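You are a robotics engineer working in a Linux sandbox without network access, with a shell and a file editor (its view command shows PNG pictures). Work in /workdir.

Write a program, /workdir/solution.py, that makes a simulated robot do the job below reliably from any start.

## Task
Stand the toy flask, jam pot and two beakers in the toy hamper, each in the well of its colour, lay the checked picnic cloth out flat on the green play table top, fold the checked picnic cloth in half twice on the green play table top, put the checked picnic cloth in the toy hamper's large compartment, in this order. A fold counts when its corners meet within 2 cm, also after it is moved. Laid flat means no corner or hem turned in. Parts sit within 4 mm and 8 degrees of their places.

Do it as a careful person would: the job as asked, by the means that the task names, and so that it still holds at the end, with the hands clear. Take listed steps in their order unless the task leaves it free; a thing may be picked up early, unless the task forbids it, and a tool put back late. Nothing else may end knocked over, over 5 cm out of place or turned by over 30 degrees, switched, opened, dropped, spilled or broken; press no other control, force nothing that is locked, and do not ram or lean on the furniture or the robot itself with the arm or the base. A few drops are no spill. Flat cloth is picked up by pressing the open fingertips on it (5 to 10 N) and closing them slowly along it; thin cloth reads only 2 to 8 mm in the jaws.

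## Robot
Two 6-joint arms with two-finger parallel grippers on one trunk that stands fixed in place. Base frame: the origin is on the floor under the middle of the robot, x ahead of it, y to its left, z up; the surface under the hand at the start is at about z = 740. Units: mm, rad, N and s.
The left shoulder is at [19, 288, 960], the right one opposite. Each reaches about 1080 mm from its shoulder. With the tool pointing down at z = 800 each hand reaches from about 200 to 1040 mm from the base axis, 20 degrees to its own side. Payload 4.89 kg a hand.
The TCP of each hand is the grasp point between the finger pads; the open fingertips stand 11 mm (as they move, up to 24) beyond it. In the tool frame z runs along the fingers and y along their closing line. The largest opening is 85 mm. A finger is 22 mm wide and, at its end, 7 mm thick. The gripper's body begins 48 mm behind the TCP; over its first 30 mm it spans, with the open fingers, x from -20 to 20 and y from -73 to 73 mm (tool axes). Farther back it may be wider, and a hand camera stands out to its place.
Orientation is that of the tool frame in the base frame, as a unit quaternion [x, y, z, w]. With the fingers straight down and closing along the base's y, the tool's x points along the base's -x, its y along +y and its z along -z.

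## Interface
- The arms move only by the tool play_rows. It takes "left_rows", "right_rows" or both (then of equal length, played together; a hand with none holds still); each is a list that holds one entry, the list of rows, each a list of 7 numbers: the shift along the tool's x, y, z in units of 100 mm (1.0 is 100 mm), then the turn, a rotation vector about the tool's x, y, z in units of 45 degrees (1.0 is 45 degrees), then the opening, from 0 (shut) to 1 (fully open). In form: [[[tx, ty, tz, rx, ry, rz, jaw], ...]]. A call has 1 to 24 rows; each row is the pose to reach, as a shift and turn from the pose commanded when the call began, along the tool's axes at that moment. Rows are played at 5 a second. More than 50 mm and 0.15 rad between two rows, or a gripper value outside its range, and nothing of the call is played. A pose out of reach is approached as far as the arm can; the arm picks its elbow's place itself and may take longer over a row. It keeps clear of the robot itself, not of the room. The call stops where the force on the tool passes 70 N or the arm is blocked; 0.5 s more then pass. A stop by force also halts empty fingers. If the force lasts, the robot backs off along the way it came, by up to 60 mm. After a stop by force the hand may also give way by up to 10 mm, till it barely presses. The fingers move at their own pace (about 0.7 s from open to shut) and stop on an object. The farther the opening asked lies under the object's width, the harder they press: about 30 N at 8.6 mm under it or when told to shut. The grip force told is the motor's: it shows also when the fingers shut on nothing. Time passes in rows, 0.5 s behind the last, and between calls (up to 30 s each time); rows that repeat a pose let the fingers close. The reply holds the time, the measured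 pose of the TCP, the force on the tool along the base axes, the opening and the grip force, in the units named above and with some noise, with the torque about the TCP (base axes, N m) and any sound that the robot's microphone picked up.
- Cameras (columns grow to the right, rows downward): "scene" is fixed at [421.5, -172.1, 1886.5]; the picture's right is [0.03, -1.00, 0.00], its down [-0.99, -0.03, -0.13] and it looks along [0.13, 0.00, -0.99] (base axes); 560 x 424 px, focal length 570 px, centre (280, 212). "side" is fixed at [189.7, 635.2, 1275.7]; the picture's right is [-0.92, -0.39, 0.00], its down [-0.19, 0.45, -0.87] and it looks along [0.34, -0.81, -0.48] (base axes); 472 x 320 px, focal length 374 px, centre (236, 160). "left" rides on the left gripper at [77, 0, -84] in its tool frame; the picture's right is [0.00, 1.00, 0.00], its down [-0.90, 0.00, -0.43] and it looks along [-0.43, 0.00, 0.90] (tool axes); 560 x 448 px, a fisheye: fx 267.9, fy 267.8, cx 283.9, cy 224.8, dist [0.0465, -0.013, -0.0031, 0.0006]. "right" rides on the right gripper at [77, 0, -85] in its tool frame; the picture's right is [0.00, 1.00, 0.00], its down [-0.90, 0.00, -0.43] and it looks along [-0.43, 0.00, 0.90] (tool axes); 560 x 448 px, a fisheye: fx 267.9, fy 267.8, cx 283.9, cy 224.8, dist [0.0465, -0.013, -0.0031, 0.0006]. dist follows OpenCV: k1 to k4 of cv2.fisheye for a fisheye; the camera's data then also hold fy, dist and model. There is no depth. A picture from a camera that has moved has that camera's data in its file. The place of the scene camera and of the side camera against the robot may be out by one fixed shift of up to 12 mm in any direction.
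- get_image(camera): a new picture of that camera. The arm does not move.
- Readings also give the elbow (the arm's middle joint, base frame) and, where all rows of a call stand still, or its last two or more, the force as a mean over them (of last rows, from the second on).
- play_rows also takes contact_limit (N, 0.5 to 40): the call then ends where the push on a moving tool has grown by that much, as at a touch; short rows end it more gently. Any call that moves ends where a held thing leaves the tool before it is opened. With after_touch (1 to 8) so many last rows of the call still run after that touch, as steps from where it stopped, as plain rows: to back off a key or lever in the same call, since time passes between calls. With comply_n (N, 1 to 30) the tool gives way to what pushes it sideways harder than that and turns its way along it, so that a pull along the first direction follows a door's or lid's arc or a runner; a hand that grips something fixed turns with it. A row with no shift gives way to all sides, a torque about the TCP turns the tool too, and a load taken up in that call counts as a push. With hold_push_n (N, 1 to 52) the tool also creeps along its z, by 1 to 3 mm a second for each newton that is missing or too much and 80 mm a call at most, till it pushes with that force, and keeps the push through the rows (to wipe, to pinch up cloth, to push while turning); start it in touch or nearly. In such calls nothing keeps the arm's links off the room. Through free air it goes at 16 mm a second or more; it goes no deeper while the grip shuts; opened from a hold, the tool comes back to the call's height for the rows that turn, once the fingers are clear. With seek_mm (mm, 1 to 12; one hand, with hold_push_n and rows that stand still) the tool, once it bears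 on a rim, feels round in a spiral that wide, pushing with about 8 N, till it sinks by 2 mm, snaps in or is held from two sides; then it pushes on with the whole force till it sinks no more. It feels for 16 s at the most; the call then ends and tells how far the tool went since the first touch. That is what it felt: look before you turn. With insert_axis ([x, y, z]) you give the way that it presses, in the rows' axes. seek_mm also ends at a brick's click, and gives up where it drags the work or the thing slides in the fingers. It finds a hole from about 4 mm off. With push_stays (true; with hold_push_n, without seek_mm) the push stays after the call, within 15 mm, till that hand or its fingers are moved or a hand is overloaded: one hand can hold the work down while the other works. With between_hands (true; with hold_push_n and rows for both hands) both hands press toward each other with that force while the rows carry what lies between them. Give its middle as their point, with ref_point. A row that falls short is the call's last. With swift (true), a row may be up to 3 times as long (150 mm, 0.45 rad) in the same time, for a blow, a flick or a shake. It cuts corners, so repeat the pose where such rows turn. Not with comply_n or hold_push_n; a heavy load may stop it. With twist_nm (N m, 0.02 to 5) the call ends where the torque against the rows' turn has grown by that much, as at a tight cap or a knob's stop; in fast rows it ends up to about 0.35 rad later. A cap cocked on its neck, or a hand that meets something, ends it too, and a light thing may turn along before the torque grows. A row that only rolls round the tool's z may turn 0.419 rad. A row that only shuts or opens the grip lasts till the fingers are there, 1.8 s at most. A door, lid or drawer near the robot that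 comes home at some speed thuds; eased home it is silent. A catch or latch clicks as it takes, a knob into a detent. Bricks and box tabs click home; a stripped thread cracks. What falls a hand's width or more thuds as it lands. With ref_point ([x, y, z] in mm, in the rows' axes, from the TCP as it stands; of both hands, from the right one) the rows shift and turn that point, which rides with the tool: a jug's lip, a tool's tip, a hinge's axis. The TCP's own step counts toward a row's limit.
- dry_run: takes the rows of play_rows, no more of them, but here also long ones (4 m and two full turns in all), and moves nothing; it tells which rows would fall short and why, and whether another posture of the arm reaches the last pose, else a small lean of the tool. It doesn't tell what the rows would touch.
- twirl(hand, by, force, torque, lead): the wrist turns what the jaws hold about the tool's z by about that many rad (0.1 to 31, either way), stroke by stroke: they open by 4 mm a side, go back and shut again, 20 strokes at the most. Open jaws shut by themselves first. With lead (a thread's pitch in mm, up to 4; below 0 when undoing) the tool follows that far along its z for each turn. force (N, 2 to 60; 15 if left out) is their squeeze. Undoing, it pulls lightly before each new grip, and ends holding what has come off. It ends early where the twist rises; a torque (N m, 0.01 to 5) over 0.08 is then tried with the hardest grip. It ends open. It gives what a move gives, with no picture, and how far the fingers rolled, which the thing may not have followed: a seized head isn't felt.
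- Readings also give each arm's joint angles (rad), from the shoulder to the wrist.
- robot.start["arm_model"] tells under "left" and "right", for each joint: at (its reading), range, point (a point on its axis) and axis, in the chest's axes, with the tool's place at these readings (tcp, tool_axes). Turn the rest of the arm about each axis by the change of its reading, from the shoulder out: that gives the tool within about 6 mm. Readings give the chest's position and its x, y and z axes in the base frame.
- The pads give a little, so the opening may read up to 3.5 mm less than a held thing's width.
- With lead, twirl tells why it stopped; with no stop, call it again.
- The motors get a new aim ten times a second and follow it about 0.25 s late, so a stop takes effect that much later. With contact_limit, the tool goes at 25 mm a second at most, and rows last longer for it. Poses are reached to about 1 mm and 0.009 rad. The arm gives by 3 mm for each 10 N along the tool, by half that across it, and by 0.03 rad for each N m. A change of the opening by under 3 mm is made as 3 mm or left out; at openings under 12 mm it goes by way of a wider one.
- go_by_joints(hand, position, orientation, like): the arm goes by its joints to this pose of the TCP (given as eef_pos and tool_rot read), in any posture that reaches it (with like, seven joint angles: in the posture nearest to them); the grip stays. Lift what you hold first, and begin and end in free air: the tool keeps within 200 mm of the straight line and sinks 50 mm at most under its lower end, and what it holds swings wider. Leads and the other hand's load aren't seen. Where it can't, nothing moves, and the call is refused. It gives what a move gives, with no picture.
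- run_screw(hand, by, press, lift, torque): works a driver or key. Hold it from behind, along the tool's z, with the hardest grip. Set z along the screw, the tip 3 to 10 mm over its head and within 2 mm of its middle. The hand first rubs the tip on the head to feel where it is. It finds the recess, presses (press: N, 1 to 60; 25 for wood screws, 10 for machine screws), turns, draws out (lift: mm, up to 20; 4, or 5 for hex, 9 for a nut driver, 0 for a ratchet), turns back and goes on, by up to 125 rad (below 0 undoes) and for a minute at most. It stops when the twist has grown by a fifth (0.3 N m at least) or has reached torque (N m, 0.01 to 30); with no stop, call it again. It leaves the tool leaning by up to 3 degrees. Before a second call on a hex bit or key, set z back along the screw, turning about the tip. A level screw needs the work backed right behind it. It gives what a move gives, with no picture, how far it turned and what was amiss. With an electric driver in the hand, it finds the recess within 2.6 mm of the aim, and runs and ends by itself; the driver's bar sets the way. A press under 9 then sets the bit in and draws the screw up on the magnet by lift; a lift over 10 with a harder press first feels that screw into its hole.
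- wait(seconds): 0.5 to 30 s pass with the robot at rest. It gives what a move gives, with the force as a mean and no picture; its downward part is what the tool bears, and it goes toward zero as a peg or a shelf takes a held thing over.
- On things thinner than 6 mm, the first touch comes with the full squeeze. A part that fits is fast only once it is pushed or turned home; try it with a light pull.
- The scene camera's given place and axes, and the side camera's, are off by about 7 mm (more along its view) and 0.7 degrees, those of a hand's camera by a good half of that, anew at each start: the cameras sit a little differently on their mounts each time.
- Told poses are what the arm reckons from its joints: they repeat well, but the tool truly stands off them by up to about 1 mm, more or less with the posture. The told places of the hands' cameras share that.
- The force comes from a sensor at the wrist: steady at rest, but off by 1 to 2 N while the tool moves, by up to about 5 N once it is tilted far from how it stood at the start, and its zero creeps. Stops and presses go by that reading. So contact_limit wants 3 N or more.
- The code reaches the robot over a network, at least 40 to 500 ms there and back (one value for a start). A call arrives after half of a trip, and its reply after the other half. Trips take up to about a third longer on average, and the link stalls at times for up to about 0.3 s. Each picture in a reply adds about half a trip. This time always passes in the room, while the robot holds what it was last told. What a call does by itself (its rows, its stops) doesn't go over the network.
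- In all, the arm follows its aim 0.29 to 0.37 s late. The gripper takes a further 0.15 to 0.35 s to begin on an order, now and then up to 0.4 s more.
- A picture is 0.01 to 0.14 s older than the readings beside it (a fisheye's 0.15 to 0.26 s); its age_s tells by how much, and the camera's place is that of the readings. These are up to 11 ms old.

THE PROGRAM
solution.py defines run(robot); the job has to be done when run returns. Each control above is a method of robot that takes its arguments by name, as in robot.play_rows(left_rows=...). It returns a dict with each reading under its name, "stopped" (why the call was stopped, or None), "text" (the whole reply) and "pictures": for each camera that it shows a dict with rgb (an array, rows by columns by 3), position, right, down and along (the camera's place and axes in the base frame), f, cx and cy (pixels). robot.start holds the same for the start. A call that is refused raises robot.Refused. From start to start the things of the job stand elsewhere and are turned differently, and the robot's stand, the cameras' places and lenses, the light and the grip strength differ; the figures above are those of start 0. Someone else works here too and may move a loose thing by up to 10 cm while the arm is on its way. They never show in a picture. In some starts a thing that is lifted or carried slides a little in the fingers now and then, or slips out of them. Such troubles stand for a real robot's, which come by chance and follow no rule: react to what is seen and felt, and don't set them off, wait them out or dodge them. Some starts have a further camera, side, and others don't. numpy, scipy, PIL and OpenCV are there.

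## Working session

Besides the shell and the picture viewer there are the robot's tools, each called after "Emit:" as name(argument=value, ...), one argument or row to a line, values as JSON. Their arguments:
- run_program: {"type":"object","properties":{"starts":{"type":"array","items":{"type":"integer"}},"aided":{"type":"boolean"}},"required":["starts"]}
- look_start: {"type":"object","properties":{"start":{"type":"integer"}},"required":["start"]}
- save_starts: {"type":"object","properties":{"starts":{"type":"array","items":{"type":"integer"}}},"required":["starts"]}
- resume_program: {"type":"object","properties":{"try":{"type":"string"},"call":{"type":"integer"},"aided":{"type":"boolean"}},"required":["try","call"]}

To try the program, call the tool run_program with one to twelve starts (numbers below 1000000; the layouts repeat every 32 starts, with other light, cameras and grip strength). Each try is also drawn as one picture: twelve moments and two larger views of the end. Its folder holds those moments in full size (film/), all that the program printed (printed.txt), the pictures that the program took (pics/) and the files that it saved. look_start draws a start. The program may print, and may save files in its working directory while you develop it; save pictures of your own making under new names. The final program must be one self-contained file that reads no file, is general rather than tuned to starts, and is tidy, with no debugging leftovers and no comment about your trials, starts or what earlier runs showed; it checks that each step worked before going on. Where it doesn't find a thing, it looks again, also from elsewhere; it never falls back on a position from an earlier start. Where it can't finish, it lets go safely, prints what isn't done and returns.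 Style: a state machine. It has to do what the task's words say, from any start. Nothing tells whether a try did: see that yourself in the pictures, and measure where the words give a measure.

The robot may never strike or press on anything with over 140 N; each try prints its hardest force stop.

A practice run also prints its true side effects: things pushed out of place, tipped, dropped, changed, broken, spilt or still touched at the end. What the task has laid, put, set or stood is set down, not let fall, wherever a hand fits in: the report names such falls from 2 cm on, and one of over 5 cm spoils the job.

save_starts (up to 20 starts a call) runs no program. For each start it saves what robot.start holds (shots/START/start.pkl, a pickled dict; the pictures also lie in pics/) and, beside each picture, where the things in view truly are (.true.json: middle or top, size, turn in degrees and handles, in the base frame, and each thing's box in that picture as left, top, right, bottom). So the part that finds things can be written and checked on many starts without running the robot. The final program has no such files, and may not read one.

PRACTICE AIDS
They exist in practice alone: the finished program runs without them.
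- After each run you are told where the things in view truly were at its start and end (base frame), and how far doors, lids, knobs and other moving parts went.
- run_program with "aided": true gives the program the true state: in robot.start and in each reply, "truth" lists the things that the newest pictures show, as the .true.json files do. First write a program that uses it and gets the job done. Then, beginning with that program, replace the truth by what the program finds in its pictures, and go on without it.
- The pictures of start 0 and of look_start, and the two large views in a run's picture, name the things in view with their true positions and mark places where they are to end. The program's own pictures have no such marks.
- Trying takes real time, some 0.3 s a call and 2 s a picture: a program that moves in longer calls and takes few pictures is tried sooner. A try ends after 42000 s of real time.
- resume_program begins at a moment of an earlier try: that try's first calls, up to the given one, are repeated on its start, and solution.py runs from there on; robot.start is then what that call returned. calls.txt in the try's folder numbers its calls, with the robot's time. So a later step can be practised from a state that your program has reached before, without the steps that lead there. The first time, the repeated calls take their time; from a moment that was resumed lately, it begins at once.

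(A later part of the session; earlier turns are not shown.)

```bash
cd /workdir; cat dev/p1_base.py
```

```text
"""Packs the toy hamper: four toys into their wells, then the picnic cloth, laid flat and folded twice.

The cloth is always handled in one way: a ridge is pinched up, lifted till the cloth hangs, and drawn down a
slope so that the cloth settles behind it. Held at two neighbouring corners it comes down flat; held on its
middle line it comes down folded in half.

Lengths are in mm and angles in rad. Hands are aimed by their tip, the point between the ends of the shut fingers.
"""
from collections import Counter, namedtuple
from contextlib import suppress
from enum import Enum
from functools import cached_property
from itertools import combinations, permutations, product

import cv2
import numpy as np
from scipy.ndimage import gaussian_filter1d
from scipy.optimize import least_squares
from scipy.spatial.transform import Rotation

LEFT, RIGHT = HANDS = ("left", "right")
SIDE = {LEFT: 1.0, RIGHT: -1.0}
UP = np.array([0.0, 0.0, 1.0])
LEVEL_AXES = np.eye(3)[:2]

# The robot
TIP = 24.0
FULL_OPENING = 85.0
FINGER_HALF_WIDTH = 11.0
ARM_GIVE = 0.33
ARM_BASE = {LEFT: np.array([60.0, 420.0, 960.0]), RIGHT: np.array([60.0, -420.0, 960.0])}
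UPPER_ARM, FOREARM, WRIST_LINK, WRIST_OFFSET, WRIST_TO_TIP = 425.0, 392.0, 100.0, 134.0, 266.0
SHORTEST_STRETCH, LONGEST_STRETCH = 200.0, 810.0
WIDEST_ROLL = 2.9
CHEST_FRONT_X = 160.0
CAMERA_MOUNT = np.array([77.0, 0.0, -84.0 - TIP])

# The table, which stands in a corner of the room
TABLE_Z = 740.0
TABLE_HALF = np.array([245.0, 405.0])
GAP_TO_BACK_WALL, GAP_TO_SIDE_WALL, GAP_TO_SILL, SILL_Z = 10.0, 30.0, -10.0, 855.0
TRAVEL_Z = TABLE_Z + 105

# The hamper, in its own frame
HAMPER_HALF = np.array([130.0, 100.0])
HAMPER_FLOOR_Z, WELL_RIM_Z, HAMPER_RIM_Z = TABLE_Z + 4, TABLE_Z + 18, TABLE_Z + 30
WELL_ROW_X, WELL_RADIUS = -97.0, 18.5
COMPARTMENT, COMPARTMENT_HALF = np.array([31.0, 0.0]), np.array([94.0, 96.0])
HAMPER_WALLS = [((x, 0), (2, 100)) for x in (-128, -65, 128)] + [((0, y), (130, 2)) for y in (-98, 98)]

# The cloth
CLOTH_SIDE, CHECK_PERIOD = 290.0, 19.7
LOW_PINCH, TALL_PINCH = 34.0, 54.0
PAR = dict(w0=34.0, push=12, inset=36.0, w2=33.0, w3=36.0)  #DBG


class Trouble(Exception):
    """A step did not go as planned; the state machine looks again and goes on from what it sees."""


# ---------------------------------------------------------------------------------------- geometry

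def norm(v):
    return np.sqrt(np.sum(np.square(v), axis=-1))


def unit(v):
    v = np.asarray(v, float)
    return v / np.maximum(norm(v), 1e-9)[..., None]


def at(point, z):
    """The point, or the points, put at height z."""
    x, y = np.moveaxis(np.asarray(point, float)[..., :2], -1, 0)
    return np.stack(np.broadcast_arrays(x, y, z), axis=-1)


def heading(angle):
    return np.stack([np.cos(angle), np.sin(angle)], axis=-1)


def bearing(v):
    return np.arctan2(v[..., 1], v[..., 0])


def left_of(v):
    return np.stack([-v[..., 1], v[..., 0]], axis=-1)


def wrap(angle):
    return (angle + np.pi) % (2 * np.pi) - np.pi


def ramp(value, low, high):
    return np.clip((value - low) / (high - low), 0.0, 1.0)


def turn(vector):
    """The matrix, or the matrices, of the rotation vector."""
    vector = np.array(vector, float)
    return Rotation.from_rotvec(vector.reshape(-1, 3)).as_matrix().reshape(vector.shape + (3,))


def spaced(polygon, spacing, measured=None):
    """Points at even steps round the polygon; the steps may be measured on another picture of it."""
    measured = polygon if measured is None else measured
    lengths = np.concatenate([[0.0], np.cumsum(norm(np.roll(measured, -1, axis=0) - measured))])
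    steps = np.arange(0.0, lengths[-1], spacing)
    return np.column_stack([np.interp(steps, lengths, [*column, column[0]]) for column in np.transpose(polygon)])


def side_middles(polygon):
    return (polygon + np.roll(polygon, -1, axis=0)) / 2


class Frame(namedtuple("Frame", "origin yaw")):
    """Level axes with x along the heading yaw and y to the left of it."""

    def world(self, local):
        local, ahead = np.asarray(local, float), heading(self.yaw)
        return self.origin + local[..., :1] * ahead + local[..., 1:2] * left_of(ahead)

    def local(self, world):
        offset, ahead = np.asarray(world, float)[..., :2] - self.origin, heading(self.yaw)
        return np.stack([offset @ ahead, offset @ left_of(ahead)], axis=-1)

    def beyond(self, half, world):
        """How far the points lie outside the rectangle of that half size; below zero inside it."""
        return np.max(np.abs(self.local(world)) - half, axis=-1)


def rotated(v, angle):
    return Frame(np.zeros(2), angle).world(v)


# ---------------------------------------------------------------------------------------- the arms

class Pose:
    """A hand's pose and opening, or an array of them.

    With no lean the fingers point down and close across the heading yaw. The lean is a level vector: the way
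    that the fingers are swung and the angle of that swing.
    """

    def __init__(self, tip, yaw, lean=(0.0, 0.0), opening=FULL_OPENING):
        columns = [*np.moveaxis(np.asarray(tip, float), -1, 0), yaw, *np.moveaxis(np.asarray(lean), -1, 0), opening]
        self.numbers = np.stack(np.broadcast_arrays(*columns), axis=-1)
        self.tip, self.yaw, self.lean, self.opening = self.split(self.numbers)

    @staticmethod
    def split(numbers):
        return numbers[..., :3], numbers[..., 3], numbers[..., 4:6], numbers[..., 6]

    def __getitem__(self, index):
        return Pose(*self.split(self.numbers[index]))

    def but(self, **changes):
        return Pose(**{"tip": self.tip, "yaw": self.yaw, "lean": self.lean, "opening": self.opening, **changes})

    def shifted(self, shift):
        return self.but(tip=self.tip + shift)

    @cached_property
    def rot(self):
        ahead = heading(self.yaw)
        upright = np.stack([at(-ahead, 0.0), at(left_of(ahead), 0.0), at(0 * ahead, -1.0)], axis=-1)
        return turn(at(-left_of(self.lean), 0.0)) @ upright


PARKED = {LEFT: Pose((500, 440, 980), -0.6), RIGHT: Pose((520, -370, 1000), 0.3)}


def path_through(poses, stations, step):
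    """Row by row, the poses by hand that lead straight from each station to the next."""
    rows = {hand: [] for hand in poses}
    for station in stations:
        goals = {hand: station.get(hand, pose) for hand, pose in poses.items()}
        shift, swing, lean, _ = Pose.split(np.array([goals[hand].numbers - poses[hand].numbers for hand in poses]))
        count = int(np.ceil(max(1.0, *(norm(shift) / step), *((np.abs(swing) + norm(lean)) / 0.13))))
        for hand, goal in goals.items():
            rows[hand].append(np.linspace(poses[hand].but(opening=goal.opening).numbers, goal.numbers, count + 1)[1:])
        poses = goals
    return {hand: Pose(*Pose.split(np.vstack(rows[hand]))) for hand in poses}


class Posture:
    """Where an arm's links are when its hand has a given pose, as a chain of balls."""

    # Finger balls: distance behind the tip, offset when shut, and offset for each mm of opening
    FINGERS = ((14, 3, 0.5), (58, 22, 0.35), (87, 42, 0.12))
    RADII = np.array([13, 13, 18, 18, 23, 23, 24, 25, 40, 42, 46, 52, 50, 52, 50, 56, 48, 46, 50, 66, 90, 80, 80], float)
    FINGERTIPS, HAND_AND_WRIST = 2, 16

    def __init__(self, hand, pose):
        base, tip = ARM_BASE[hand], pose.tip
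        across, closing, along = np.moveaxis(pose.rot, -1, 0)
        centre = tip - WRIST_TO_TIP * along
        distance = np.maximum(norm((centre - base)[..., :2]), WRIST_OFFSET + 1)
        angle = bearing(centre - base) + SIDE[hand] * np.arcsin(WRIST_OFFSET / distance)
        out, inward = at(heading(angle), 0.0), at(-SIDE[hand] * left_of(heading(angle)), 0.0)

        def raised(line):
            return unit(UP * np.sum(line * out, axis=-1, keepdims=True) - out * line[..., 2:])

        link = raised(along)
        second = centre - WRIST_LINK * link
        first = second - WRIST_OFFSET * inward
        stretch, line = norm(first - base), unit(first - base)
        reach = np.minimum((UPPER_ARM ** 2 - FOREARM ** 2 + stretch ** 2) / (2 * stretch), UPPER_ARM)[..., None]
        elbow = base + reach * line + np.sqrt(UPPER_ARM ** 2 - reach ** 2) * raised(line)
        roll = np.arctan2(np.sum(link * closing, axis=-1), -np.sum(link * across, axis=-1))
        roll = angle - pose.yaw + wrap(roll - angle + pose.yaw)
        self.slack = np.min([stretch - SHORTEST_STRETCH, LONGEST_STRETCH - stretch, 100 * (WIDEST_ROLL - np.abs(roll)),
                             300 * (0.92 - np.abs(np.sum(along * inward, axis=-1)))], axis=0)
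        self.balls = np.stack([
            *(tip - back * along + way * (shut + gain * pose.opening[..., None]) * closing
              for back, shut, gain in self.FINGERS for way in (1, -1)),
            tip + pose.rot @ CAMERA_MOUNT, tip + 50 * across - 138 * along,
            *(tip - back * along for back in (112, 160, 210)),
            centre, (centre + second) / 2, second, (first + second) / 2, first,
            *(first + (elbow - first) * part for part in (0.25, 0.5, 0.75, 1.0)),
            *(elbow + WRIST_OFFSET * inward + (base - elbow) * part for part in (0.0, 0.25, 0.5)),
        ], axis=-2)


def gap_between(balls, others):
    """The room between two arms."""
    distances = norm(balls[..., :, None, :] - others[..., None, :, :])
    return np.min(distances - Posture.RADII[:, None] - Posture.RADII, axis=(-2, -1))


class Arms:
    """The robot's controls in terms of poses in the base frame."""

    ROWS_IN_A_CALL = 24

    def __init__(self, robot):
        self.robot = robot
        self.readings = dict(robot.start)
        self.asked = {hand: min(self.width(hand), FULL_OPENING) for hand in HANDS}
        self.mount_error = np.zeros(6)

    def rot(self, hand):
        return Rotation.from_quat(self.readings[hand + "_tool_rot"]).as_matrix()

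    def tcp(self, hand):
        return np.array(self.readings[hand + "_eef_pos"], float)

    def width(self, hand):
        return float(self.readings[hand + "_width"])

    def pose(self, hand):
        rot, joints = self.rot(hand), self.readings[hand + "_joint angles"]
        lean = unit(rot[:2, 2]) * np.arccos(np.clip(-rot[2, 2], -1, 1))
        yaw, rough_yaw = bearing(-turn(at(left_of(lean), 0.0)) @ rot[:, 0]), SIDE[hand] * (joints[-1] - joints[0])
        return Pose(self.tcp(hand) + TIP * rot[:, 2], rough_yaw + wrap(yaw - rough_yaw), lean, self.asked[hand])

    def poses(self, hands=HANDS):
        return {hand: self.pose(hand) for hand in hands}

    def look(self, camera=RIGHT):
        picture = self.robot.get_image(camera=camera)["pictures"][camera]
        return View(picture, self.mount_error if camera == RIGHT else np.zeros(6))

    def move(self, *stations, step=42.0, hold=0, **options):
        """Goes through the stations, each a Pose by hand, and stays for so many rows; tells of a touch."""
        poses = self.poses([hand for hand in HANDS if any(hand in station for station in stations)])
        path = path_through(poses, [*stations, *[{}] * hold], step)
        for first in range(0, len(next(iter(path.values())).tip), self.ROWS_IN_A_CALL):
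            if first and "hold_push_n" in options:
                path = {hand: rows.shifted((self.pose(hand).tip - rows.tip[first - 1]) * UP) for hand, rows in path.items()}
            if self.play({hand: rows[first:first + self.ROWS_IN_A_CALL] for hand, rows in path.items()}, options):
                return True
        return False

    def play(self, path, options):
        try:
            reply = self.robot.play_rows(**{hand + "_rows": [self.rows(hand, path[hand])] for hand in path}, **options)
        except self.robot.Refused as refusal:
            raise Trouble(f"a move was refused: {refusal}") from refusal
        self.readings.update(reply)
        self.asked.update({hand: float(rows.opening[-1]) for hand, rows in path.items()})
        why = reply["stopped"]
        if why and "contact_limit" in options and "as was asked" in why:
            return True
        if why:
            raise Trouble(why)
        for hand, rows in path.items():
            off = norm(self.pose(hand).tip - rows.tip[-1]) + 150 * np.linalg.norm(self.rot(hand) - rows.rot[-1])
            if off > 14 and "hold_push_n" not in options:
                raise Trouble(f"the {hand} hand fell short of its pose")
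        return False

    def rows(self, hand, poses):
        rot = self.rot(hand)
        shifts = (poses.tip - TIP * poses.rot[..., 2] - self.tcp(hand)) @ rot
        turns = Rotation.from_matrix(rot.T @ poses.rot).as_rotvec()
        return np.column_stack([shifts / 100, turns / (np.pi / 4), poses.opening / FULL_OPENING]).round(5).tolist()
```

```bash
cd /workdir; cat dev/p2_vision.py dev/p4_cloth.py
```

```text
# ---------------------------------------------------------------------------------------- pictures

TABLE_CHROMA = np.array([-0.20, -0.14])
OWN_FINGERS = np.array([(0, 448), (70, 328), (125, 322), (165, 266), (206, 266), (206, 335), (188, 355), (215, 392),
                        (353, 392), (380, 355), (362, 335), (362, 266), (403, 266), (443, 322), (498, 328), (560, 440),
                        (560, 448)], np.int32)


def pick(layer, pixels, blend=cv2.INTER_LINEAR):
    """The layer's values at a row or a grid of pixels."""
    if not pixels.size:
        return np.zeros(pixels.shape[:-1] + layer.shape[2:])
    values = cv2.remap(np.asarray(layer, np.float32), pixels.reshape(len(pixels), -1, 2).astype(np.float32), None, blend)
    return values.reshape(pixels.shape[:-1] + layer.shape[2:])


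class View:
    """One picture with its camera. Colours are judged against the table's green, which shows the cast."""

    def __init__(self, picture, mount_error):
        self.picture = picture
        self.fisheye = picture.get("model") == "fisheye"
        self.focal = np.array([picture["f"], picture.get("fy", picture["f"])])
        self.middle = np.array([picture["cx"], picture["cy"]]) - 0.5
        self.remount(mount_error)
        self.rgb = np.asarray(picture["rgb"], np.float32)
        self.log = np.log(cv2.GaussianBlur(self.rgb, (0, 0), 0.7) + 4)
        red, blue = self.log[..., 0] - self.log[..., 1], self.log[..., 2] - self.log[..., 1]
        self.green = (red + blue < -0.17) & (red < -0.02) & (blue < -0.02)
        cast = [np.median(c[self.green]) for c in (red, blue)] - TABLE_CHROMA if self.green.sum() > 2000 else (0, 0)
        self.red, self.blue = red - np.float32(cast[0]), blue - np.float32(cast[1])
        self.white = ramp(self.red + self.blue, -0.22, -0.12) * ramp(-np.hypot(self.red, self.blue), -0.36, -0.24)
        self.clear = np.ones(red.shape, np.float32)
        if self.fisheye:
            self.clear = cv2.circle(0 * self.clear, tuple(int(c) for c in self.middle), 290, 1, -1)
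            cv2.fillPoly(self.clear, [OWN_FINGERS], 0)

    def remount(self, error):
        """Corrects the camera's told place by a shift and a turn in its own axes."""
        axes = np.column_stack([self.picture[name] for name in ("right", "down", "along")])
        self.position = np.asarray(self.picture["position"]) + axes @ error[:3]
        self.axes = axes @ turn(error[3:])

    def bend(self, angle):
        return np.polyval([*self.picture["dist"][::-1], 1.0], angle ** 2)

    def project(self, points):
        seen = (np.asarray(points, float) - self.position) @ self.axes
        if not self.fisheye:
            return self.middle + self.focal * seen[..., :2] / np.maximum(seen[..., 2:], 1.0)
        angle = np.arctan2(norm(seen[..., :2]), seen[..., 2])
        return self.middle + self.focal * unit(seen[..., :2]) * (angle * self.bend(np.minimum(angle, 1.4)))[..., None]

    def on_level(self, pixels, z):
        """The points at height z that the pixels show."""
        flat = (np.asarray(pixels, float) - self.middle) / self.focal
        if self.fisheye:
            angle = norm(flat)
            for _ in range(6):
                angle = norm(flat) / self.bend(angle)
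            flat = unit(flat) * np.tan(np.minimum(angle, 1.5))[..., None]
        rays = at(flat, 1.0) @ self.axes.T
        return self.position + rays * ((z - self.position[2]) / np.minimum(rays[..., 2:], -1e-3))

    def sample(self, layers, points):
        """The values of the picture's layers at a grid of points."""
        pixels = self.project(points)
        return [pick(layer, pixels) for layer in layers]

    def colour(self, name):
        """How surely, from 0 to 1, each pixel has the named colour."""
        red, blue = self.red, self.blue
        if name == "blue":
            return ramp(blue - red, 0.25, 0.55) * ramp(-red, 0.05, 0.15) * ramp(blue, 0.0, 0.15)
        if name == "yellow":
            return ramp(-blue, 0.33, 0.55) * ramp(red, -0.08, 0.0)
        if name == "purple":
            return ramp(blue, 0.1, 0.3) * ramp(red, -0.02, 0.06) * ramp(blue - red, 0.0, 0.08)
        if name == "straw":
            return ramp(red, -0.08, -0.02) * ramp(red, 0.35, 0.25) * ramp(-blue, 0.07, 0.14) * ramp(-blue, 0.6, 0.45)
        if name == "pink":
            return ramp(red, 0.05, 0.25) * ramp(blue - 0.22 * red, -0.02, 0.04) * ramp(red - blue, -0.04, 0.04)
        return ramp(red, 0.25, 0.45) * ramp(0.22 * red - np.abs(blue), -0.02, 0.04)


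class Map:
    """A grid of points on a level; rows run along the frame's x and columns along its y."""

    def __init__(self, frame, half, pitch, z=TABLE_Z):
        self.frame, self.half, self.pitch = frame, np.asarray(half, float), pitch
        x, y = (np.arange(-h, h + pitch / 2, pitch) for h in self.half)
        self.points = at(frame.world(np.stack(np.meshgrid(x, y, indexing="ij"), axis=-1)), z)

    def world(self, cells):
        return self.frame.world(np.asarray(cells, float) * self.pitch - self.half)

    def cells(self, points):
        return (self.frame.local(points) + self.half) / self.pitch


def find_rectangle(votes, grid, half, turns):
    """The frame of the rectangle of that size that gathers the most votes on the grid, or None."""
    size = tuple(int(2 * length / grid.pitch) | 1 for length in half[::-1])
    middle = tuple((np.array(votes.shape[::-1]) - 1) / 2)
    best = (0.2, None)
    for degrees in turns:
        turned = cv2.warpAffine(votes, cv2.getRotationMatrix2D(middle, -degrees, 1), votes.shape[::-1])
        scores = cv2.GaussianBlur(cv2.blur(turned, size, borderType=cv2.BORDER_CONSTANT), (0, 0), 1.5)
        _, score, _, cell = cv2.minMaxLoc(scores)
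        if score > best[0]:
            frame = Frame(grid.world(middle[::-1]), grid.frame.yaw + np.radians(degrees))
            best = (score, Frame(frame.world((np.array(cell) - middle)[::-1] * grid.pitch), frame.yaw))
    return best[1]


def find_table(views):
    """The frame in the middle of the green table top, or None."""
    grid = Map(Frame(np.array([750.0, 0.0]), 0.0), (750, 1100), 5.0)
    green, clear = np.max([view.sample([view.green * view.clear, view.clear], grid.points) for view in views], axis=0)
    return find_rectangle(2 * green - clear, grid, TABLE_HALF, np.arange(-30, 31, 1.0))


# ---------------------------------------------------------------------------------------- the cloth

Corner = namedtuple("Corner", "index point sides angle sureness")


class Cloth:
    """The cloth's outline as one view shows it, counter-clockwise, and what can be told from that outline."""

    PITCH = 1.25

    def __init__(self, view, table, hamper, z=TABLE_Z + 2):
        self.grid = grid = Map(table, TABLE_HALF + 60, self.PITCH, z)
        red, straw, green, clear, self.shade = view.sample(
            [view.colour("red"), view.colour("straw"), view.green, view.clear, view.red], grid.points)
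        checks = cv2.morphologyEx((red * clear > 0.5).astype(np.uint8), cv2.MORPH_OPEN, self.brush(2))
        body = cv2.morphologyEx(checks, cv2.MORPH_CLOSE, self.brush(13))
        body = self.largest(cv2.morphologyEx(body, cv2.MORPH_OPEN, self.brush(4)))
        # The pale checks along the outline can be told only from the table's green and the hamper's straw.
        near = cv2.dilate(body, self.brush(16))
        ground = (green > 0.5) | ((straw > 0.5) & (hamper.beyond(HAMPER_HALF, grid.points) < 20) & (body == 0))
        doubtful = cv2.dilate(cv2.erode((1 - near) & ~ground, self.brush(4)), self.brush(18))
        mask = (body | near & (1 - doubtful)) & ~ground & (clear > 0.5)
        self.mask = self.largest(cv2.morphologyEx(mask, cv2.MORPH_OPEN, self.brush(2)))
        self.share = float(self.mask.sum()) * (self.PITCH / CLOTH_SIDE) ** 2
        self.seen = self.share > 0.04
        if not self.seen:
            return
        self.whole = clear[cv2.dilate(self.mask, self.brush(5)) > 0].min() > 0.5
        contour = cv2.findContours(self.mask, cv2.RETR_EXTERNAL, cv2.CHAIN_APPROX_NONE)[0][0][:, 0, ::-1]
        self.outline = spaced(grid.world(contour), 1.05)
        self.centre = grid.world(np.argwhere(self.mask).mean(axis=0))
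        inner = cv2.erode(self.mask, self.brush(2)) > 0
        self.spots, self.whiteness = grid.points[inner][:, :2], np.exp(-self.shade[inner])

    def brush(self, radius):
        return cv2.getStructuringElement(cv2.MORPH_ELLIPSE, (2 * int(radius / self.PITCH) + 1,) * 2)

    @staticmethod
    def largest(mask):
        contours = cv2.findContours(mask, cv2.RETR_EXTERNAL, cv2.CHAIN_APPROX_SIMPLE)[0]
        return cv2.drawContours(0 * mask, sorted(contours, key=cv2.contourArea)[-1:], -1, 1, -1)

    def depth(self, point):
        """How far inside the outline the point lies."""
        return cv2.pointPolygonTest(self.outline.astype(np.float32), tuple(map(float, point[:2])), True)

    def has_moved(self, view):
        """Whether the view shows checks where the cloth wasn't."""
        red, = view.sample([view.colour("red")], self.grid.points)
        stray = (red > 0.5) & (cv2.dilate(self.mask, self.brush(12)) == 0) & (norm(self.grid.points - view.position) < 240)
        return stray.sum() * self.PITCH ** 2 > 700

    def hem_likeness(self, points, direction):
        """1 where the checks run along the direction, as they do at a hem; -1 where they cross it diagonally."""
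        near = norm(self.spots - points.mean(axis=0)) < 24
        spots, whiteness = self.spots[near], self.whiteness[near]
        if len(spots) < 50:
            return 0.0
        angles = np.linspace(0, np.pi, 36, endpoint=False)
        waves = np.exp(2j * np.pi / CHECK_PERIOD * spots @ heading(bearing(direction) + angles).T)
        power = np.abs((whiteness - whiteness.mean()) @ waves) ** 4
        return float(power @ np.cos(4 * angles) / power.sum())

    def corner_at(self, index):
        """The outline's corner at that point, with how surely it is one of the cloth's own four."""
        runs = [self.outline[(index + way * np.arange(5, 40)) % len(self.outline)] for way in (-1, 1)]
        sides = np.array([unit(np.polyfit(np.arange(len(run)), run, 1)[0]) for run in runs])
        angle = np.arccos(np.clip(sides[0] @ sides[1], -1, 1))
        point = self.outline[index]
        if 0.6 < angle < 2.2:
            sharp = crossing([run.mean(axis=0) for run in runs], sides)
            point = sharp if norm(sharp - point) < 7 else point
        hems = np.mean([self.hem_likeness(run, side) for run, side in zip(runs, sides)])
        return Corner(index, point, sides, angle, ramp(abs(angle - np.pi / 2), 0.5, 0.2) * ramp(hems, 0.0, 0.65))

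    @cached_property
    def corners(self):
        outline = self.outline
        bend = wrap(bearing(np.roll(outline, -22, axis=0) - outline) - bearing(outline - np.roll(outline, 22, axis=0)))
        bend = np.mean([np.roll(bend, shift) for shift in range(-3, 4)], axis=0)
        corners = []
        while bend.max() > 0.5:
            corners.append(self.corner_at(int(bend.argmax())))
            bend[(corners[-1].index + np.arange(-24, 25)) % len(bend)] = 0
        return corners

    def hem_between(self, one, other):
        """How surely the outline from one corner on to the other is a straight hem."""
        run = np.roll(self.outline, -one.index, axis=0)[:(other.index - one.index) % len(self.outline)]
        straight = ramp(np.abs((run - one.point) @ left_of(unit(other.point - one.point))).max(), 50, 22)
        if not straight:
            return 0.0
        hems = [self.hem_likeness(part, part[-1] - part[0]) for part in np.array_split(run, 7)[1:-1]]
        return straight * ramp(np.mean(hems), -0.1, 0.6)

    def shoulders(self):
        """The outline's length, and its widest point on either side of that line with the farther end and the width."""
        points = self.outline[::4]
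        lengths = norm(points[:, None] - points)
        ends = [self.corner_at(4 * index) for index in np.unravel_index(lengths.argmax(), lengths.shape)]
        beside = (self.outline - ends[0].point) @ left_of(unit(ends[1].point - ends[0].point))
        apex = max(ends, key=lambda end: norm(end.point - self.centre))
        away = np.abs(norm(self.outline - apex.point) - 1.07 * CLOTH_SIDE)
        widest = [int(np.argmax(way * beside - 0.5 * away)) for way in (1, -1)]
        return lengths.max(), [(apex, self.corner_at(index), abs(beside[index])) for index in widest]

    @cached_property
    def box(self):
        """The corners of the four-sided figure that fits the outline, in order round it."""
        box = cv2.boxPoints(cv2.minAreaRect(self.outline.astype(np.float32))).astype(float)
        for _ in range(2):
            ends = np.roll(box, -1, axis=0)
            aims = np.linspace(box, ends, 41, axis=1)[:, 3:-3]
            runs = self.outline[norm(aims[:, :, None] - self.outline).argmin(axis=-1)].astype(np.float32)
            lines = np.array([cv2.fitLine(run, cv2.DIST_HUBER, 0, 0.01, 0.01)[:, 0] for run in runs], float)
            if np.abs(np.sum(lines[:, :2] * unit(ends - box), axis=-1)).min() > 0.95:
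                box = np.array([crossing(pair[:, 2:], pair[:, :2]) for pair in (lines[[i - 1, i]] for i in range(4))])
        return box

    @property
    def sides(self):
        """The lengths of the box's sides; each runs from the corner of its number to the next."""
        return norm(np.roll(self.box, -1, axis=0) - self.box)

    def stripes_along(self, side):
        """Points at even steps just inside that side of the box, and how much cloth the stripes count up to each."""
        start, end = self.box[side], self.box[(side + 1) % 4]
        frame = Frame(start, bearing(end - start))
        inward = np.sign(frame.local(self.centre)[1])
        local = np.stack(np.meshgrid(np.arange(-20, norm(end - start) + 20), inward * np.arange(10.0, 31.0)), axis=-1)
        points = frame.world(local)
        points = points[:, pick(self.mask, self.grid.cells(points)[..., ::-1]).mean(axis=0) > 0.5]
        shade, steps = pick(self.shade, self.grid.cells(points)[..., ::-1]).mean(axis=0), np.arange(points.shape[1])
        waves = (shade - gaussian_filter1d(shade, 12)) * np.exp(-2j * np.pi * steps / CHECK_PERIOD)
        phases = np.angle(gaussian_filter1d(waves, 7, mode="constant"))[np.clip(steps, 12, len(steps) - 13)]
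        ahead = np.unwrap(phases) * CHECK_PERIOD / (2 * np.pi)
        return points[0] - 10 * inward * left_of(heading(frame.yaw)), steps + ahead - ahead[0]

    @cached_property
    def middles(self):
        """The point of each side of the box that has as much cloth before it as behind it, wrinkles included."""
        return np.array([points[np.abs(counted - counted[-1] / 2).argmin()]
                         for points, counted in map(self.stripes_along, range(4))])

    @cached_property
    def tips(self):
        """The points of the outline that reach farthest into the box's corners."""
        return self.outline[np.argmax(self.outline @ (self.box - self.box.mean(axis=0)).T, axis=0)]

    @property
    def unevenness(self):
        """How far the outline and the box stray from each other at the most."""
        distances = norm(np.vstack([self.box, spaced(self.box, 2.0)])[:, None] - self.outline)
        return max(distances.min(axis=0).max(), distances.min(axis=1).max())


def crossing(points, directions):
    """Where two lines meet."""
    normals = left_of(directions)
    return np.linalg.solve(normals, np.sum(normals * points, axis=-1))
```

```bash
cd /workdir; cat dev/p5_plan.py
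```

```text
# ---------------------------------------------------------------------------------------- planning

Site = namedtuple("Site", "point outward cost")
Grip = namedtuple("Grip", "pose outward cost")


class Plan(namedtuple("Plan", "grips carry lay swing goal cost")):
    """How the cloth is gripped, and the stations that carry it and lay it down, turned by the swing."""

    @property
    def poses(self):
        return {hand: grip.pose for hand, grip in self.grips.items()}


class Room:
    """What the arms have to keep clear of, and poses and ways that do so."""

    SPARE = 4.0
    LEANS = np.arange(-0.8, 0.81, 0.1)

    def __init__(self, table, hamper):
        self.table, self.hamper = table, hamper
        self.loose, self.stood = {}, []

    def in_well(self, toy):
        return Sighting(toy, at(self.hamper.world(toy.well), HAMPER_FLOOR_Z + toy.height / 2), UP)

    def slack(self, hand, pose):
        """How far the arm is, in this pose, from its limits and from anything in the room."""
        posture = Posture(hand, pose)
        balls, index = posture.balls, np.arange(len(Posture.RADII))
        (x, y), z = np.moveaxis(self.table.local(balls), -1, 0), balls[..., 2]
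        gaps = [TABLE_HALF[0] + GAP_TO_BACK_WALL - x,
                TABLE_HALF[1] + y + np.where(z - Posture.RADII > SILL_Z, GAP_TO_SIDE_WALL, GAP_TO_SILL),
                np.where(index < Posture.FINGERTIPS, np.inf, np.hypot(*np.maximum([z - TABLE_Z, -TABLE_HALF[0] - x], 0))),
                np.where(index < Posture.HAND_AND_WRIST, balls[..., 0] - CHEST_FRONT_X, np.inf)]
        local = self.hamper.local(balls)
        blocks = [(norm(np.maximum(np.abs(local - middle) - half, 0)), HAMPER_RIM_Z) for middle, half in HAMPER_WALLS]
        for thing in [*self.loose.values(), *map(self.in_well, self.stood)]:
            toy = thing.toy
            radius, rise = (toy.radius, toy.height / 2) if thing.upright else (toy.height / 2, toy.radius)
            blocks.append((np.maximum(norm((balls - thing.middle)[..., :2]) - radius, 0), thing.middle[2] + rise))
        gaps += [np.hypot(beside, np.maximum(z - top, 0)) for beside, top in blocks]
        return np.minimum(posture.slack, np.min(np.min(gaps, axis=0) - Posture.RADII, axis=-1))

    def reaching(self, hand, pose, spare=2 * SPARE):
        """The pose, leaned no more than it takes to reach it and clear the walls."""
        if self.slack(hand, pose) >= spare:
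            return pose
        leaned = pose.but(lean=pose.lean + self.extra_leans(hand, pose.tip))
        return leaned[np.argmax(np.minimum(self.slack(hand, leaned), spare))]

    def extra_leans(self, hand, point):
        away = bearing(point - ARM_BASE[hand])
        ways = heading(np.array([away, self.table.yaw - np.pi / 4, self.table.yaw - np.pi / 2, away + np.pi]))
        return (np.arange(0.0, 1.21, 0.1)[:, None, None] * ways).reshape(-1, 2)

    def viewpoint(self, target, distance, yaw=0.1, aslant=0.1):
        """A pose from which the right hand's camera sees the target."""
        poses = Pose(target, yaw, self.extra_leans(RIGHT, target))
        poses = poses.shifted(-poses.rot @ (distance * unit([-aslant, 0.0, 1.0]) + CAMERA_MOUNT))
        return poses[np.argmax(np.minimum(self.slack(RIGHT, poses), 2 * self.SPARE))]

    def is_clear(self, poses, stations):
        """Whether the way through the stations is free; arms that start in a tight spot may not go deeper."""
        path = path_through(poses, [{}, *stations], 25.0)
        gap = gap_between(*(Posture(hand, path[hand]).balls for hand in HANDS)) - self.SPARE
        slacks = [gap, *(self.slack(hand, path[hand]) for hand in HANDS)]
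        return all(slack.min() >= min(0.0, slack[0] - 2) for slack in slacks)

    def way(self, poses, goals, height):
        """Stations that take the hands up, across at the height and down to their goals without meeting."""
        park = {hand: {hand: PARKED[hand].but(opening=poses[hand].opening)} for hand in HANDS}
        single = {hand: {hand: goals[hand]} if hand in goals else {} for hand in HANDS}
        for legs in ([goals], [single[RIGHT], single[LEFT]], [single[LEFT], single[RIGHT]],
                     [park[LEFT], single[RIGHT], single[LEFT]], [park[RIGHT], single[LEFT], single[RIGHT]],
                     [{**park[LEFT], **park[RIGHT]}, goals]):
            now, stations = dict(poses), []
            for leg in filter(None, legs):
                for part in (0.0, 0.5, 1.0):
                    between = {hand: Pose(*Pose.split(now[hand].numbers * (1 - part) + goal.numbers * part))
                               for hand, goal in leg.items()}
                    stations.append({hand: self.reaching(hand, pose.shifted(UP * max(height - pose.tip[2], 0)))
                                     for hand, pose in between.items()})
                stations.append(leg)
                now.update(leg)
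            if self.is_clear(poses, stations):
                return stations
        return None

    def level_poses(self, hand, point, yaw, opening):
        """Poses whose level jaws touch down at the point, and a cost for each: endless where it isn't free."""
        leans = self.LEANS[:, None] * heading(yaw)
        ahead, rise = 8 * unit(leans) * ramp(norm(leans), 0.0, 0.2)[:, None], FINGER_HALF_WIDTH * np.sin(norm(leans))
        poses = Pose(point + at(ahead, rise), yaw, leans, opening)
        return poses, np.where(self.slack(hand, poses) >= self.SPARE, norm(leans) + norm(leans) ** 2, np.inf)

    def side_by_side(self, choices):
        """The cheapest poses, out of each hand's choices, that keep clear of each other, and their cost."""
        costs = sum(np.ix_(*(cost for _, cost in choices.values())))
        if len(choices) == 2 and np.isfinite(costs.min()):
            one, other = (Posture(hand, poses).balls for hand, (poses, _) in choices.items())
            costs = np.where(gap_between(one[:, None], other) >= 4 * self.SPARE, costs, np.inf)
        best = np.unravel_index(costs.argmin(), costs.shape)
        return {hand: poses[index] for (hand, (poses, _)), index in zip(choices.items(), best)}, costs.min()

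    def grips(self, sites, opening):
        """The ways for the hands to pinch, each at one of its sites, cheapest first."""
        choices = {hand: [] for hand in sites}
        for hand in sites:
            for site, flip in product(sites[hand], (-0.5, 0.5)):
                away = bearing(site.point - ARM_BASE[hand])
                yaw = away + wrap(site.outward + flip * np.pi - away)
                poses, costs = self.level_poses(hand, site.point, yaw, opening)
                if np.isfinite(costs.min()) and self.table.beyond(TABLE_HALF, site.point) < -18:
                    choices[hand].append((site, (poses, costs + site.cost + 0.02 * abs(yaw - away))))
        ways = []
        for chosen in product(*choices.values()):
            poses, cost = self.side_by_side({hand: choice for hand, (_, choice) in zip(sites, chosen)})
            if np.isfinite(cost):
                ways.append({hand: Grip(poses[hand], site.outward, cost / len(sites))
                             for hand, (site, _) in zip(sites, chosen)})
        return sorted(ways, key=lambda way: sum(grip.cost for grip in way.values()))

    def slides(self, spots, start, goal):
        """Ways, each with its cost, in which open fingertips on these spots of the cloth slide it from frame to frame.

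        The fingers spread a little on the way, which keeps the cloth taut, and they turn it away from the table's edge.
        """
        swing, pair = goal.yaw - start.yaw, len(spots) == 2
        for hands, yaws in product(permutations(HANDS) if pair else [[RIGHT]],
                                   product(np.arange(-2, 2.1, 1 if pair else 0.25) * np.pi, repeat=len(spots))):
            stations, cost = [], 0.0
            for part in np.linspace(0, 1, 2 + int(3 * abs(swing))):
                detour = 35 * min(abs(swing), 1.0) * np.sin(np.pi * part) * heading(self.table.yaw)
                frame = Frame(start.origin + (goal.origin - start.origin) * part + detour, start.yaw + swing * part)
                points = at(frame.world(np.array(spots) * (1 + 0.03 * part)), TABLE_Z + 2)
                poses, leaning = self.side_by_side({hand: self.level_poses(hand, point, frame.yaw + yaw, 60.0)
                                                    for hand, point, yaw in zip(hands, points, yaws)})
                stations.append(poses)
                cost += leaning + sum(0.01 * abs(pose.yaw) for pose in poses.values())
                if np.isinf(cost):
                    break
            else:
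                if self.is_clear({**PARKED, **stations[0]}, stations):
                    yield cost, stations

    def places(self, hold, tips):
        """Frames, each with a cost, in which the cloth fits on the table and the tips reach, now and next time."""
        origins = Map(self.table, TABLE_HALF, 12.0).points[..., :2].reshape(-1, 1, 2)
        border, places = np.vstack([spaced(np.array(hold.footprint), 30.0), hold.footprint]), []
        for yaw in self.table.yaw + np.radians(hold.headings if hold.dip else np.arange(-180, 180, 15)):
            points = origins + rotated(border, yaw)
            crowding = np.maximum(self.table.beyond(TABLE_HALF - 30, points), -self.hamper.beyond(HAMPER_HALF + 45, points))
            cost = (np.maximum(crowding.max(axis=1), 0) / 24) ** 3 + 0.25 * abs(wrap(yaw - hold.lead))
            cost += norm(points.mean(axis=1) - HANDY_PLACE) / 500
            cost += 2 * ramp(norm(origins + rotated(hold.next_grips, yaw) - ARM_BASE[LEFT][:2]).min(axis=1), 930, 1030)
            for (hand, tip), back in product(tips.items(), (0,) if hold.dip else (0, hold.slope[0][0])):
                spots = origins[:, 0] + rotated(tip - (back, 0), yaw)
                distance, (x, y) = norm(spots - ARM_BASE[hand][:2]), self.table.local(spots).T
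                cost += 0.3 * ramp(distance, 950, 1090) if back else ramp(distance, 900, 1050)
                cost[(distance > (1090 if back else 1040)) | (x > TABLE_HALF[0] - 45) | (y < 70 - TABLE_HALF[1])] = np.inf
            for _ in range(3):
                best = cost.argmin()
                places.append((cost[best], Frame(origins[best, 0], yaw)))
                cost[norm(origins[:, 0] - origins[best]) < 20] = np.inf
        return [place for place in places if place[0] < 6]

    def track(self, goal, hold, tips):
        """The frames and heights that held cloth is drawn through to the goal.

        With a dip, the free hem first hangs below the table's near edge, which combs it backward.
        """
        if not hold.dip:
            return [(Frame(goal.world((-back, 0)), goal.yaw), height) for back, height in hold.slope]
        landing = [(back, height) for back, height in hold.slope if height < hold.dip]
        track = self.track(goal, Hold(landing, 0), tips)
        while self.table.local(track[0][0].world(tips))[:, 0].max() > -TABLE_HALF[0] - 40:
            (origin, yaw), _ = track[0]
            bend = np.clip(self.table.yaw - yaw, -0.12, 0.12)
            track.insert(0, (Frame(origin - 20 * heading(yaw + bend / 2), yaw + bend), hold.dip))
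        return [(track[0][0], hold.slope[0][1]), *track[:-len(landing):3], *track[-len(landing):]]

    def carrying(self, grips, start, goal, hold):
        """The plan that takes the pinched cloth from the start frame to the goal frame, or None."""
        spots = {hand: start.local(grip.pose.tip) for hand, grip in grips.items()}
        wide = {hand: hold.widened(spot) for hand, spot in spots.items()}
        track, floor = self.track(goal, hold, list(wide.values())), floor_under(goal.origin, self.hamper)
        first, top = track[0]
        first_swing = wrap(first.yaw - start.yaw)
        swing = first_swing + goal.yaw - first.yaw
        choices = {}
        for hand, grip in grips.items():
            yaw = grip.pose.yaw + swing
            poses = Pose(at(goal.world(wide[hand]), floor + track[-1][1] + FINGER_HALF_WIDTH * np.sin(np.abs(self.LEANS))),
                         yaw, self.LEANS[:, None] * heading(yaw), 0.0)
            cost = 0.5 * norm(poses.lean) + 0.6 * norm(poses.lean - rotated(grip.pose.lean, swing))
            opened = poses.but(opening=44.0).shifted(at(hold.stroke * heading(grip.outward + swing), 0))
            choices[hand] = poses, np.where(np.minimum(self.slack(hand, poses), self.slack(hand, opened)) >= 1, cost, np.inf)
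        ends, cost = self.side_by_side(choices)
        if np.isinf(cost):
            return None

        def station(frame, tips, height, part=1.0):
            turned = frame.yaw - first.yaw + first_swing
            return {hand: self.reaching(hand, Pose(
                at(frame.world(tips[hand]), floor + height), grip.pose.yaw + turned,
                rotated(grip.pose.lean * (1 - part) + rotated(ends[hand].lean, -swing) * part, turned), 0.0))
                for hand, grip in grips.items()}

        carry = [station(Frame(start.origin + (first.origin - start.origin) * part, first.yaw - first_swing * (1 - part)),
                         spots, top, part) for part in np.linspace(0, 1, 5)]
        lay = [station(frame, wide, height) for frame, height in track[:-1]] + [ends]
        if not self.is_clear({**PARKED, **{hand: grip.pose for hand, grip in grips.items()}}, carry + lay):
            return None
        return Plan(grips, carry, lay, swing, goal, cost)

    def plan(self, ways, start, places, hold):
        """The cheapest plan out of the ways to grip and the places to lay the cloth, or None."""
        tries = []
        for grips, (cost, goal) in product(ways, places):
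            swing = wrap(goal.yaw - start.yaw)
            line = bearing(grips[RIGHT].pose.tip - grips[LEFT].pose.tip) + swing if len(grips) == 2 else -1.0
            rolls = [bearing(goal.origin - ARM_BASE[hand][:2]) - grip.pose.yaw - swing for hand, grip in grips.items()]
            if -2.6 < line < 0.6 and np.max(np.abs(rolls)) < np.pi:
                tries.append((cost + sum(grip.cost for grip in grips.values()) + 0.1 * abs(swing), grips, goal))
        best, failures = None, Counter()
        for cost, grips, goal in sorted(tries, key=lambda entry: entry[0]):
            if best and cost > best.cost - 0.15 or sum(failures.values()) > 160:
                break
            if failures[id(grips)] < 12 and failures[id(goal)] < 4:
                plan = self.carrying(grips, start, goal, hold)
                if plan and (not best or cost + plan.cost < best.cost):
                    best = plan._replace(cost=cost + plan.cost)
                failures.update((id(grips), id(goal)))
        return best

    def plan_on_table(self, ways, start, hold):
        """The cheapest plan that lays the cloth on the table: over its edge, else down a long or a short slope."""
        plans, plain = [], hold._replace(dip=0.0)
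        kinds = [(plain, 1.5), (plain._replace(slope=np.array(hold.slope) * (0.82, 1.0)), 2.0)]
        for kind, cost in [(hold, 0.0), *kinds] if hold.dip else [(kind, cost - 1.5) for kind, cost in kinds]:
            if ways and not any(plan.cost < cost + 1.0 for plan in plans):
                tips = {hand: hold.widened(start.local(grip.pose.tip)) for hand, grip in ways[0].items()}
                plan = self.plan(ways, start, self.places(kind, tips), kind)
                plans += [plan._replace(cost=plan.cost + cost)] if plan else []
        return min(plans, key=lambda plan: plan.cost, default=None)


class Hold(namedtuple("Hold", "slope stroke footprint next_grips lead widen dip headings",
                      defaults=((), [(0, 0)], 0.0, 0.0, 0.0, (0, 15)))):
    """How held cloth comes down, in a frame at the held corner, hem or fold with x the way that it is drawn.

    The slope lists the tips' distances back from the end and their heights. The hands move apart by widen
    before it, and outward by the stroke as they open. The lead is the heading that suits best.
    """

    def widened(self, tip):
        return tip + (0, np.sign(tip[1]) * self.widen / 2)


HANDY_PLACE = np.array([620.0, -100.0])
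LANDING = [(30, 38), (-10, 30), (0, 6)]
CORNER_HOLD = Hold([(410, 380), *LANDING], 27, [(20, 0), (-260, 100), (-390, 0), (-260, -100)], [(-45, 0)], 2.0)
PACK_HOLD = Hold([(100, 145), (100, 88), (70, 66), (30, 36), (0, 8)], 0)


def hem_hold(span, widen, surer_side):
    """Both hands on one edge. Unless they are a side's length apart, some cloth lies beyond the less sure corner."""
    skew = np.arccos(min(CLOTH_SIDE / span, 1.0))
    beyond = 0.8 * (CLOTH_SIDE * (np.cos(skew) + np.sin(skew)) - span)
    left, right = (span / 2 + (beyond if way * surer_side < 0 else 0.0) for way in (1, -1))
    front, back = 30, 30 - CLOTH_SIDE * np.cos(skew)
    footprint = np.array([(front, -span / 2), (front, span / 2), (back, left), (back, -right)])
    return Hold([(310, 290), (300, 245), (160, 125), *LANDING], 27, footprint, side_middles(footprint), 0.0, widen, 120.0)


def fold_hold(width):
    footprint = np.array([(5, -width / 2), (5, width / 2), (-CLOTH_SIDE / 2, width / 2), (-CLOTH_SIDE / 2, -width / 2)])
    next_grips = side_middles(footprint)[::2] if width > 0.75 * CLOTH_SIDE else footprint[:2] - (30, 0)
    return Hold([(200, 150), (200, 124), (140, 98), (60, 48), (0, 5)], 0, footprint, next_grips, dip=65.0)


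def corner_sites(cloth, corner, hamper, lead):
    """Where to pinch with both fingertips on the cloth next to a corner: across either edge, or along the middle."""
    middle, sites = unit(corner.sides.sum(axis=0)), []
    for inward in (*(unit(middle - side * (side @ middle)) for side in corner.sides), middle):
        if inward is middle:
            spots, cost = corner.point + np.arange(PAR["inset"] + 8, PAR["inset"] + 24, 3)[:, None] * middle, 0.5 * ramp(corner.angle, 0.9, 1.4)
        else:
            along = unit(middle - inward * (inward @ middle))
            spots, cost = corner.point + PAR["inset"] * inward + np.arange(12, 40, 3)[:, None] * along, 0.0
        for index, spot in enumerate(spots):
            if cloth.depth(spot + 21 * inward) > 7 and cloth.depth(spot - 21 * inward) > 3:
                cost += 0.12 * index + 0.4 * (1 + inward @ heading(lead))
                sites.append(Site(at(spot, floor_under(spot, hamper) + 5), bearing(-inward), cost))
                break
    return sites


def side_grips(tips, height, roll, lean, opening, flips):
    """The poses of both hands, left tip first, as they lean in to hold a cloth's side edges by their faces.

    The roll turns the held end over. A flip of half a turn changes only the side that a hand's camera is on.
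    """
    across = unit(tips[0] - tips[1])
    return {hand: Pose(at(tip, height), bearing(-left_of(across)) + flip + SIDE[hand] * roll, -SIDE[hand] * lean * across, opening)
            for hand, tip, flip in zip(HANDS, tips, flips)}
```

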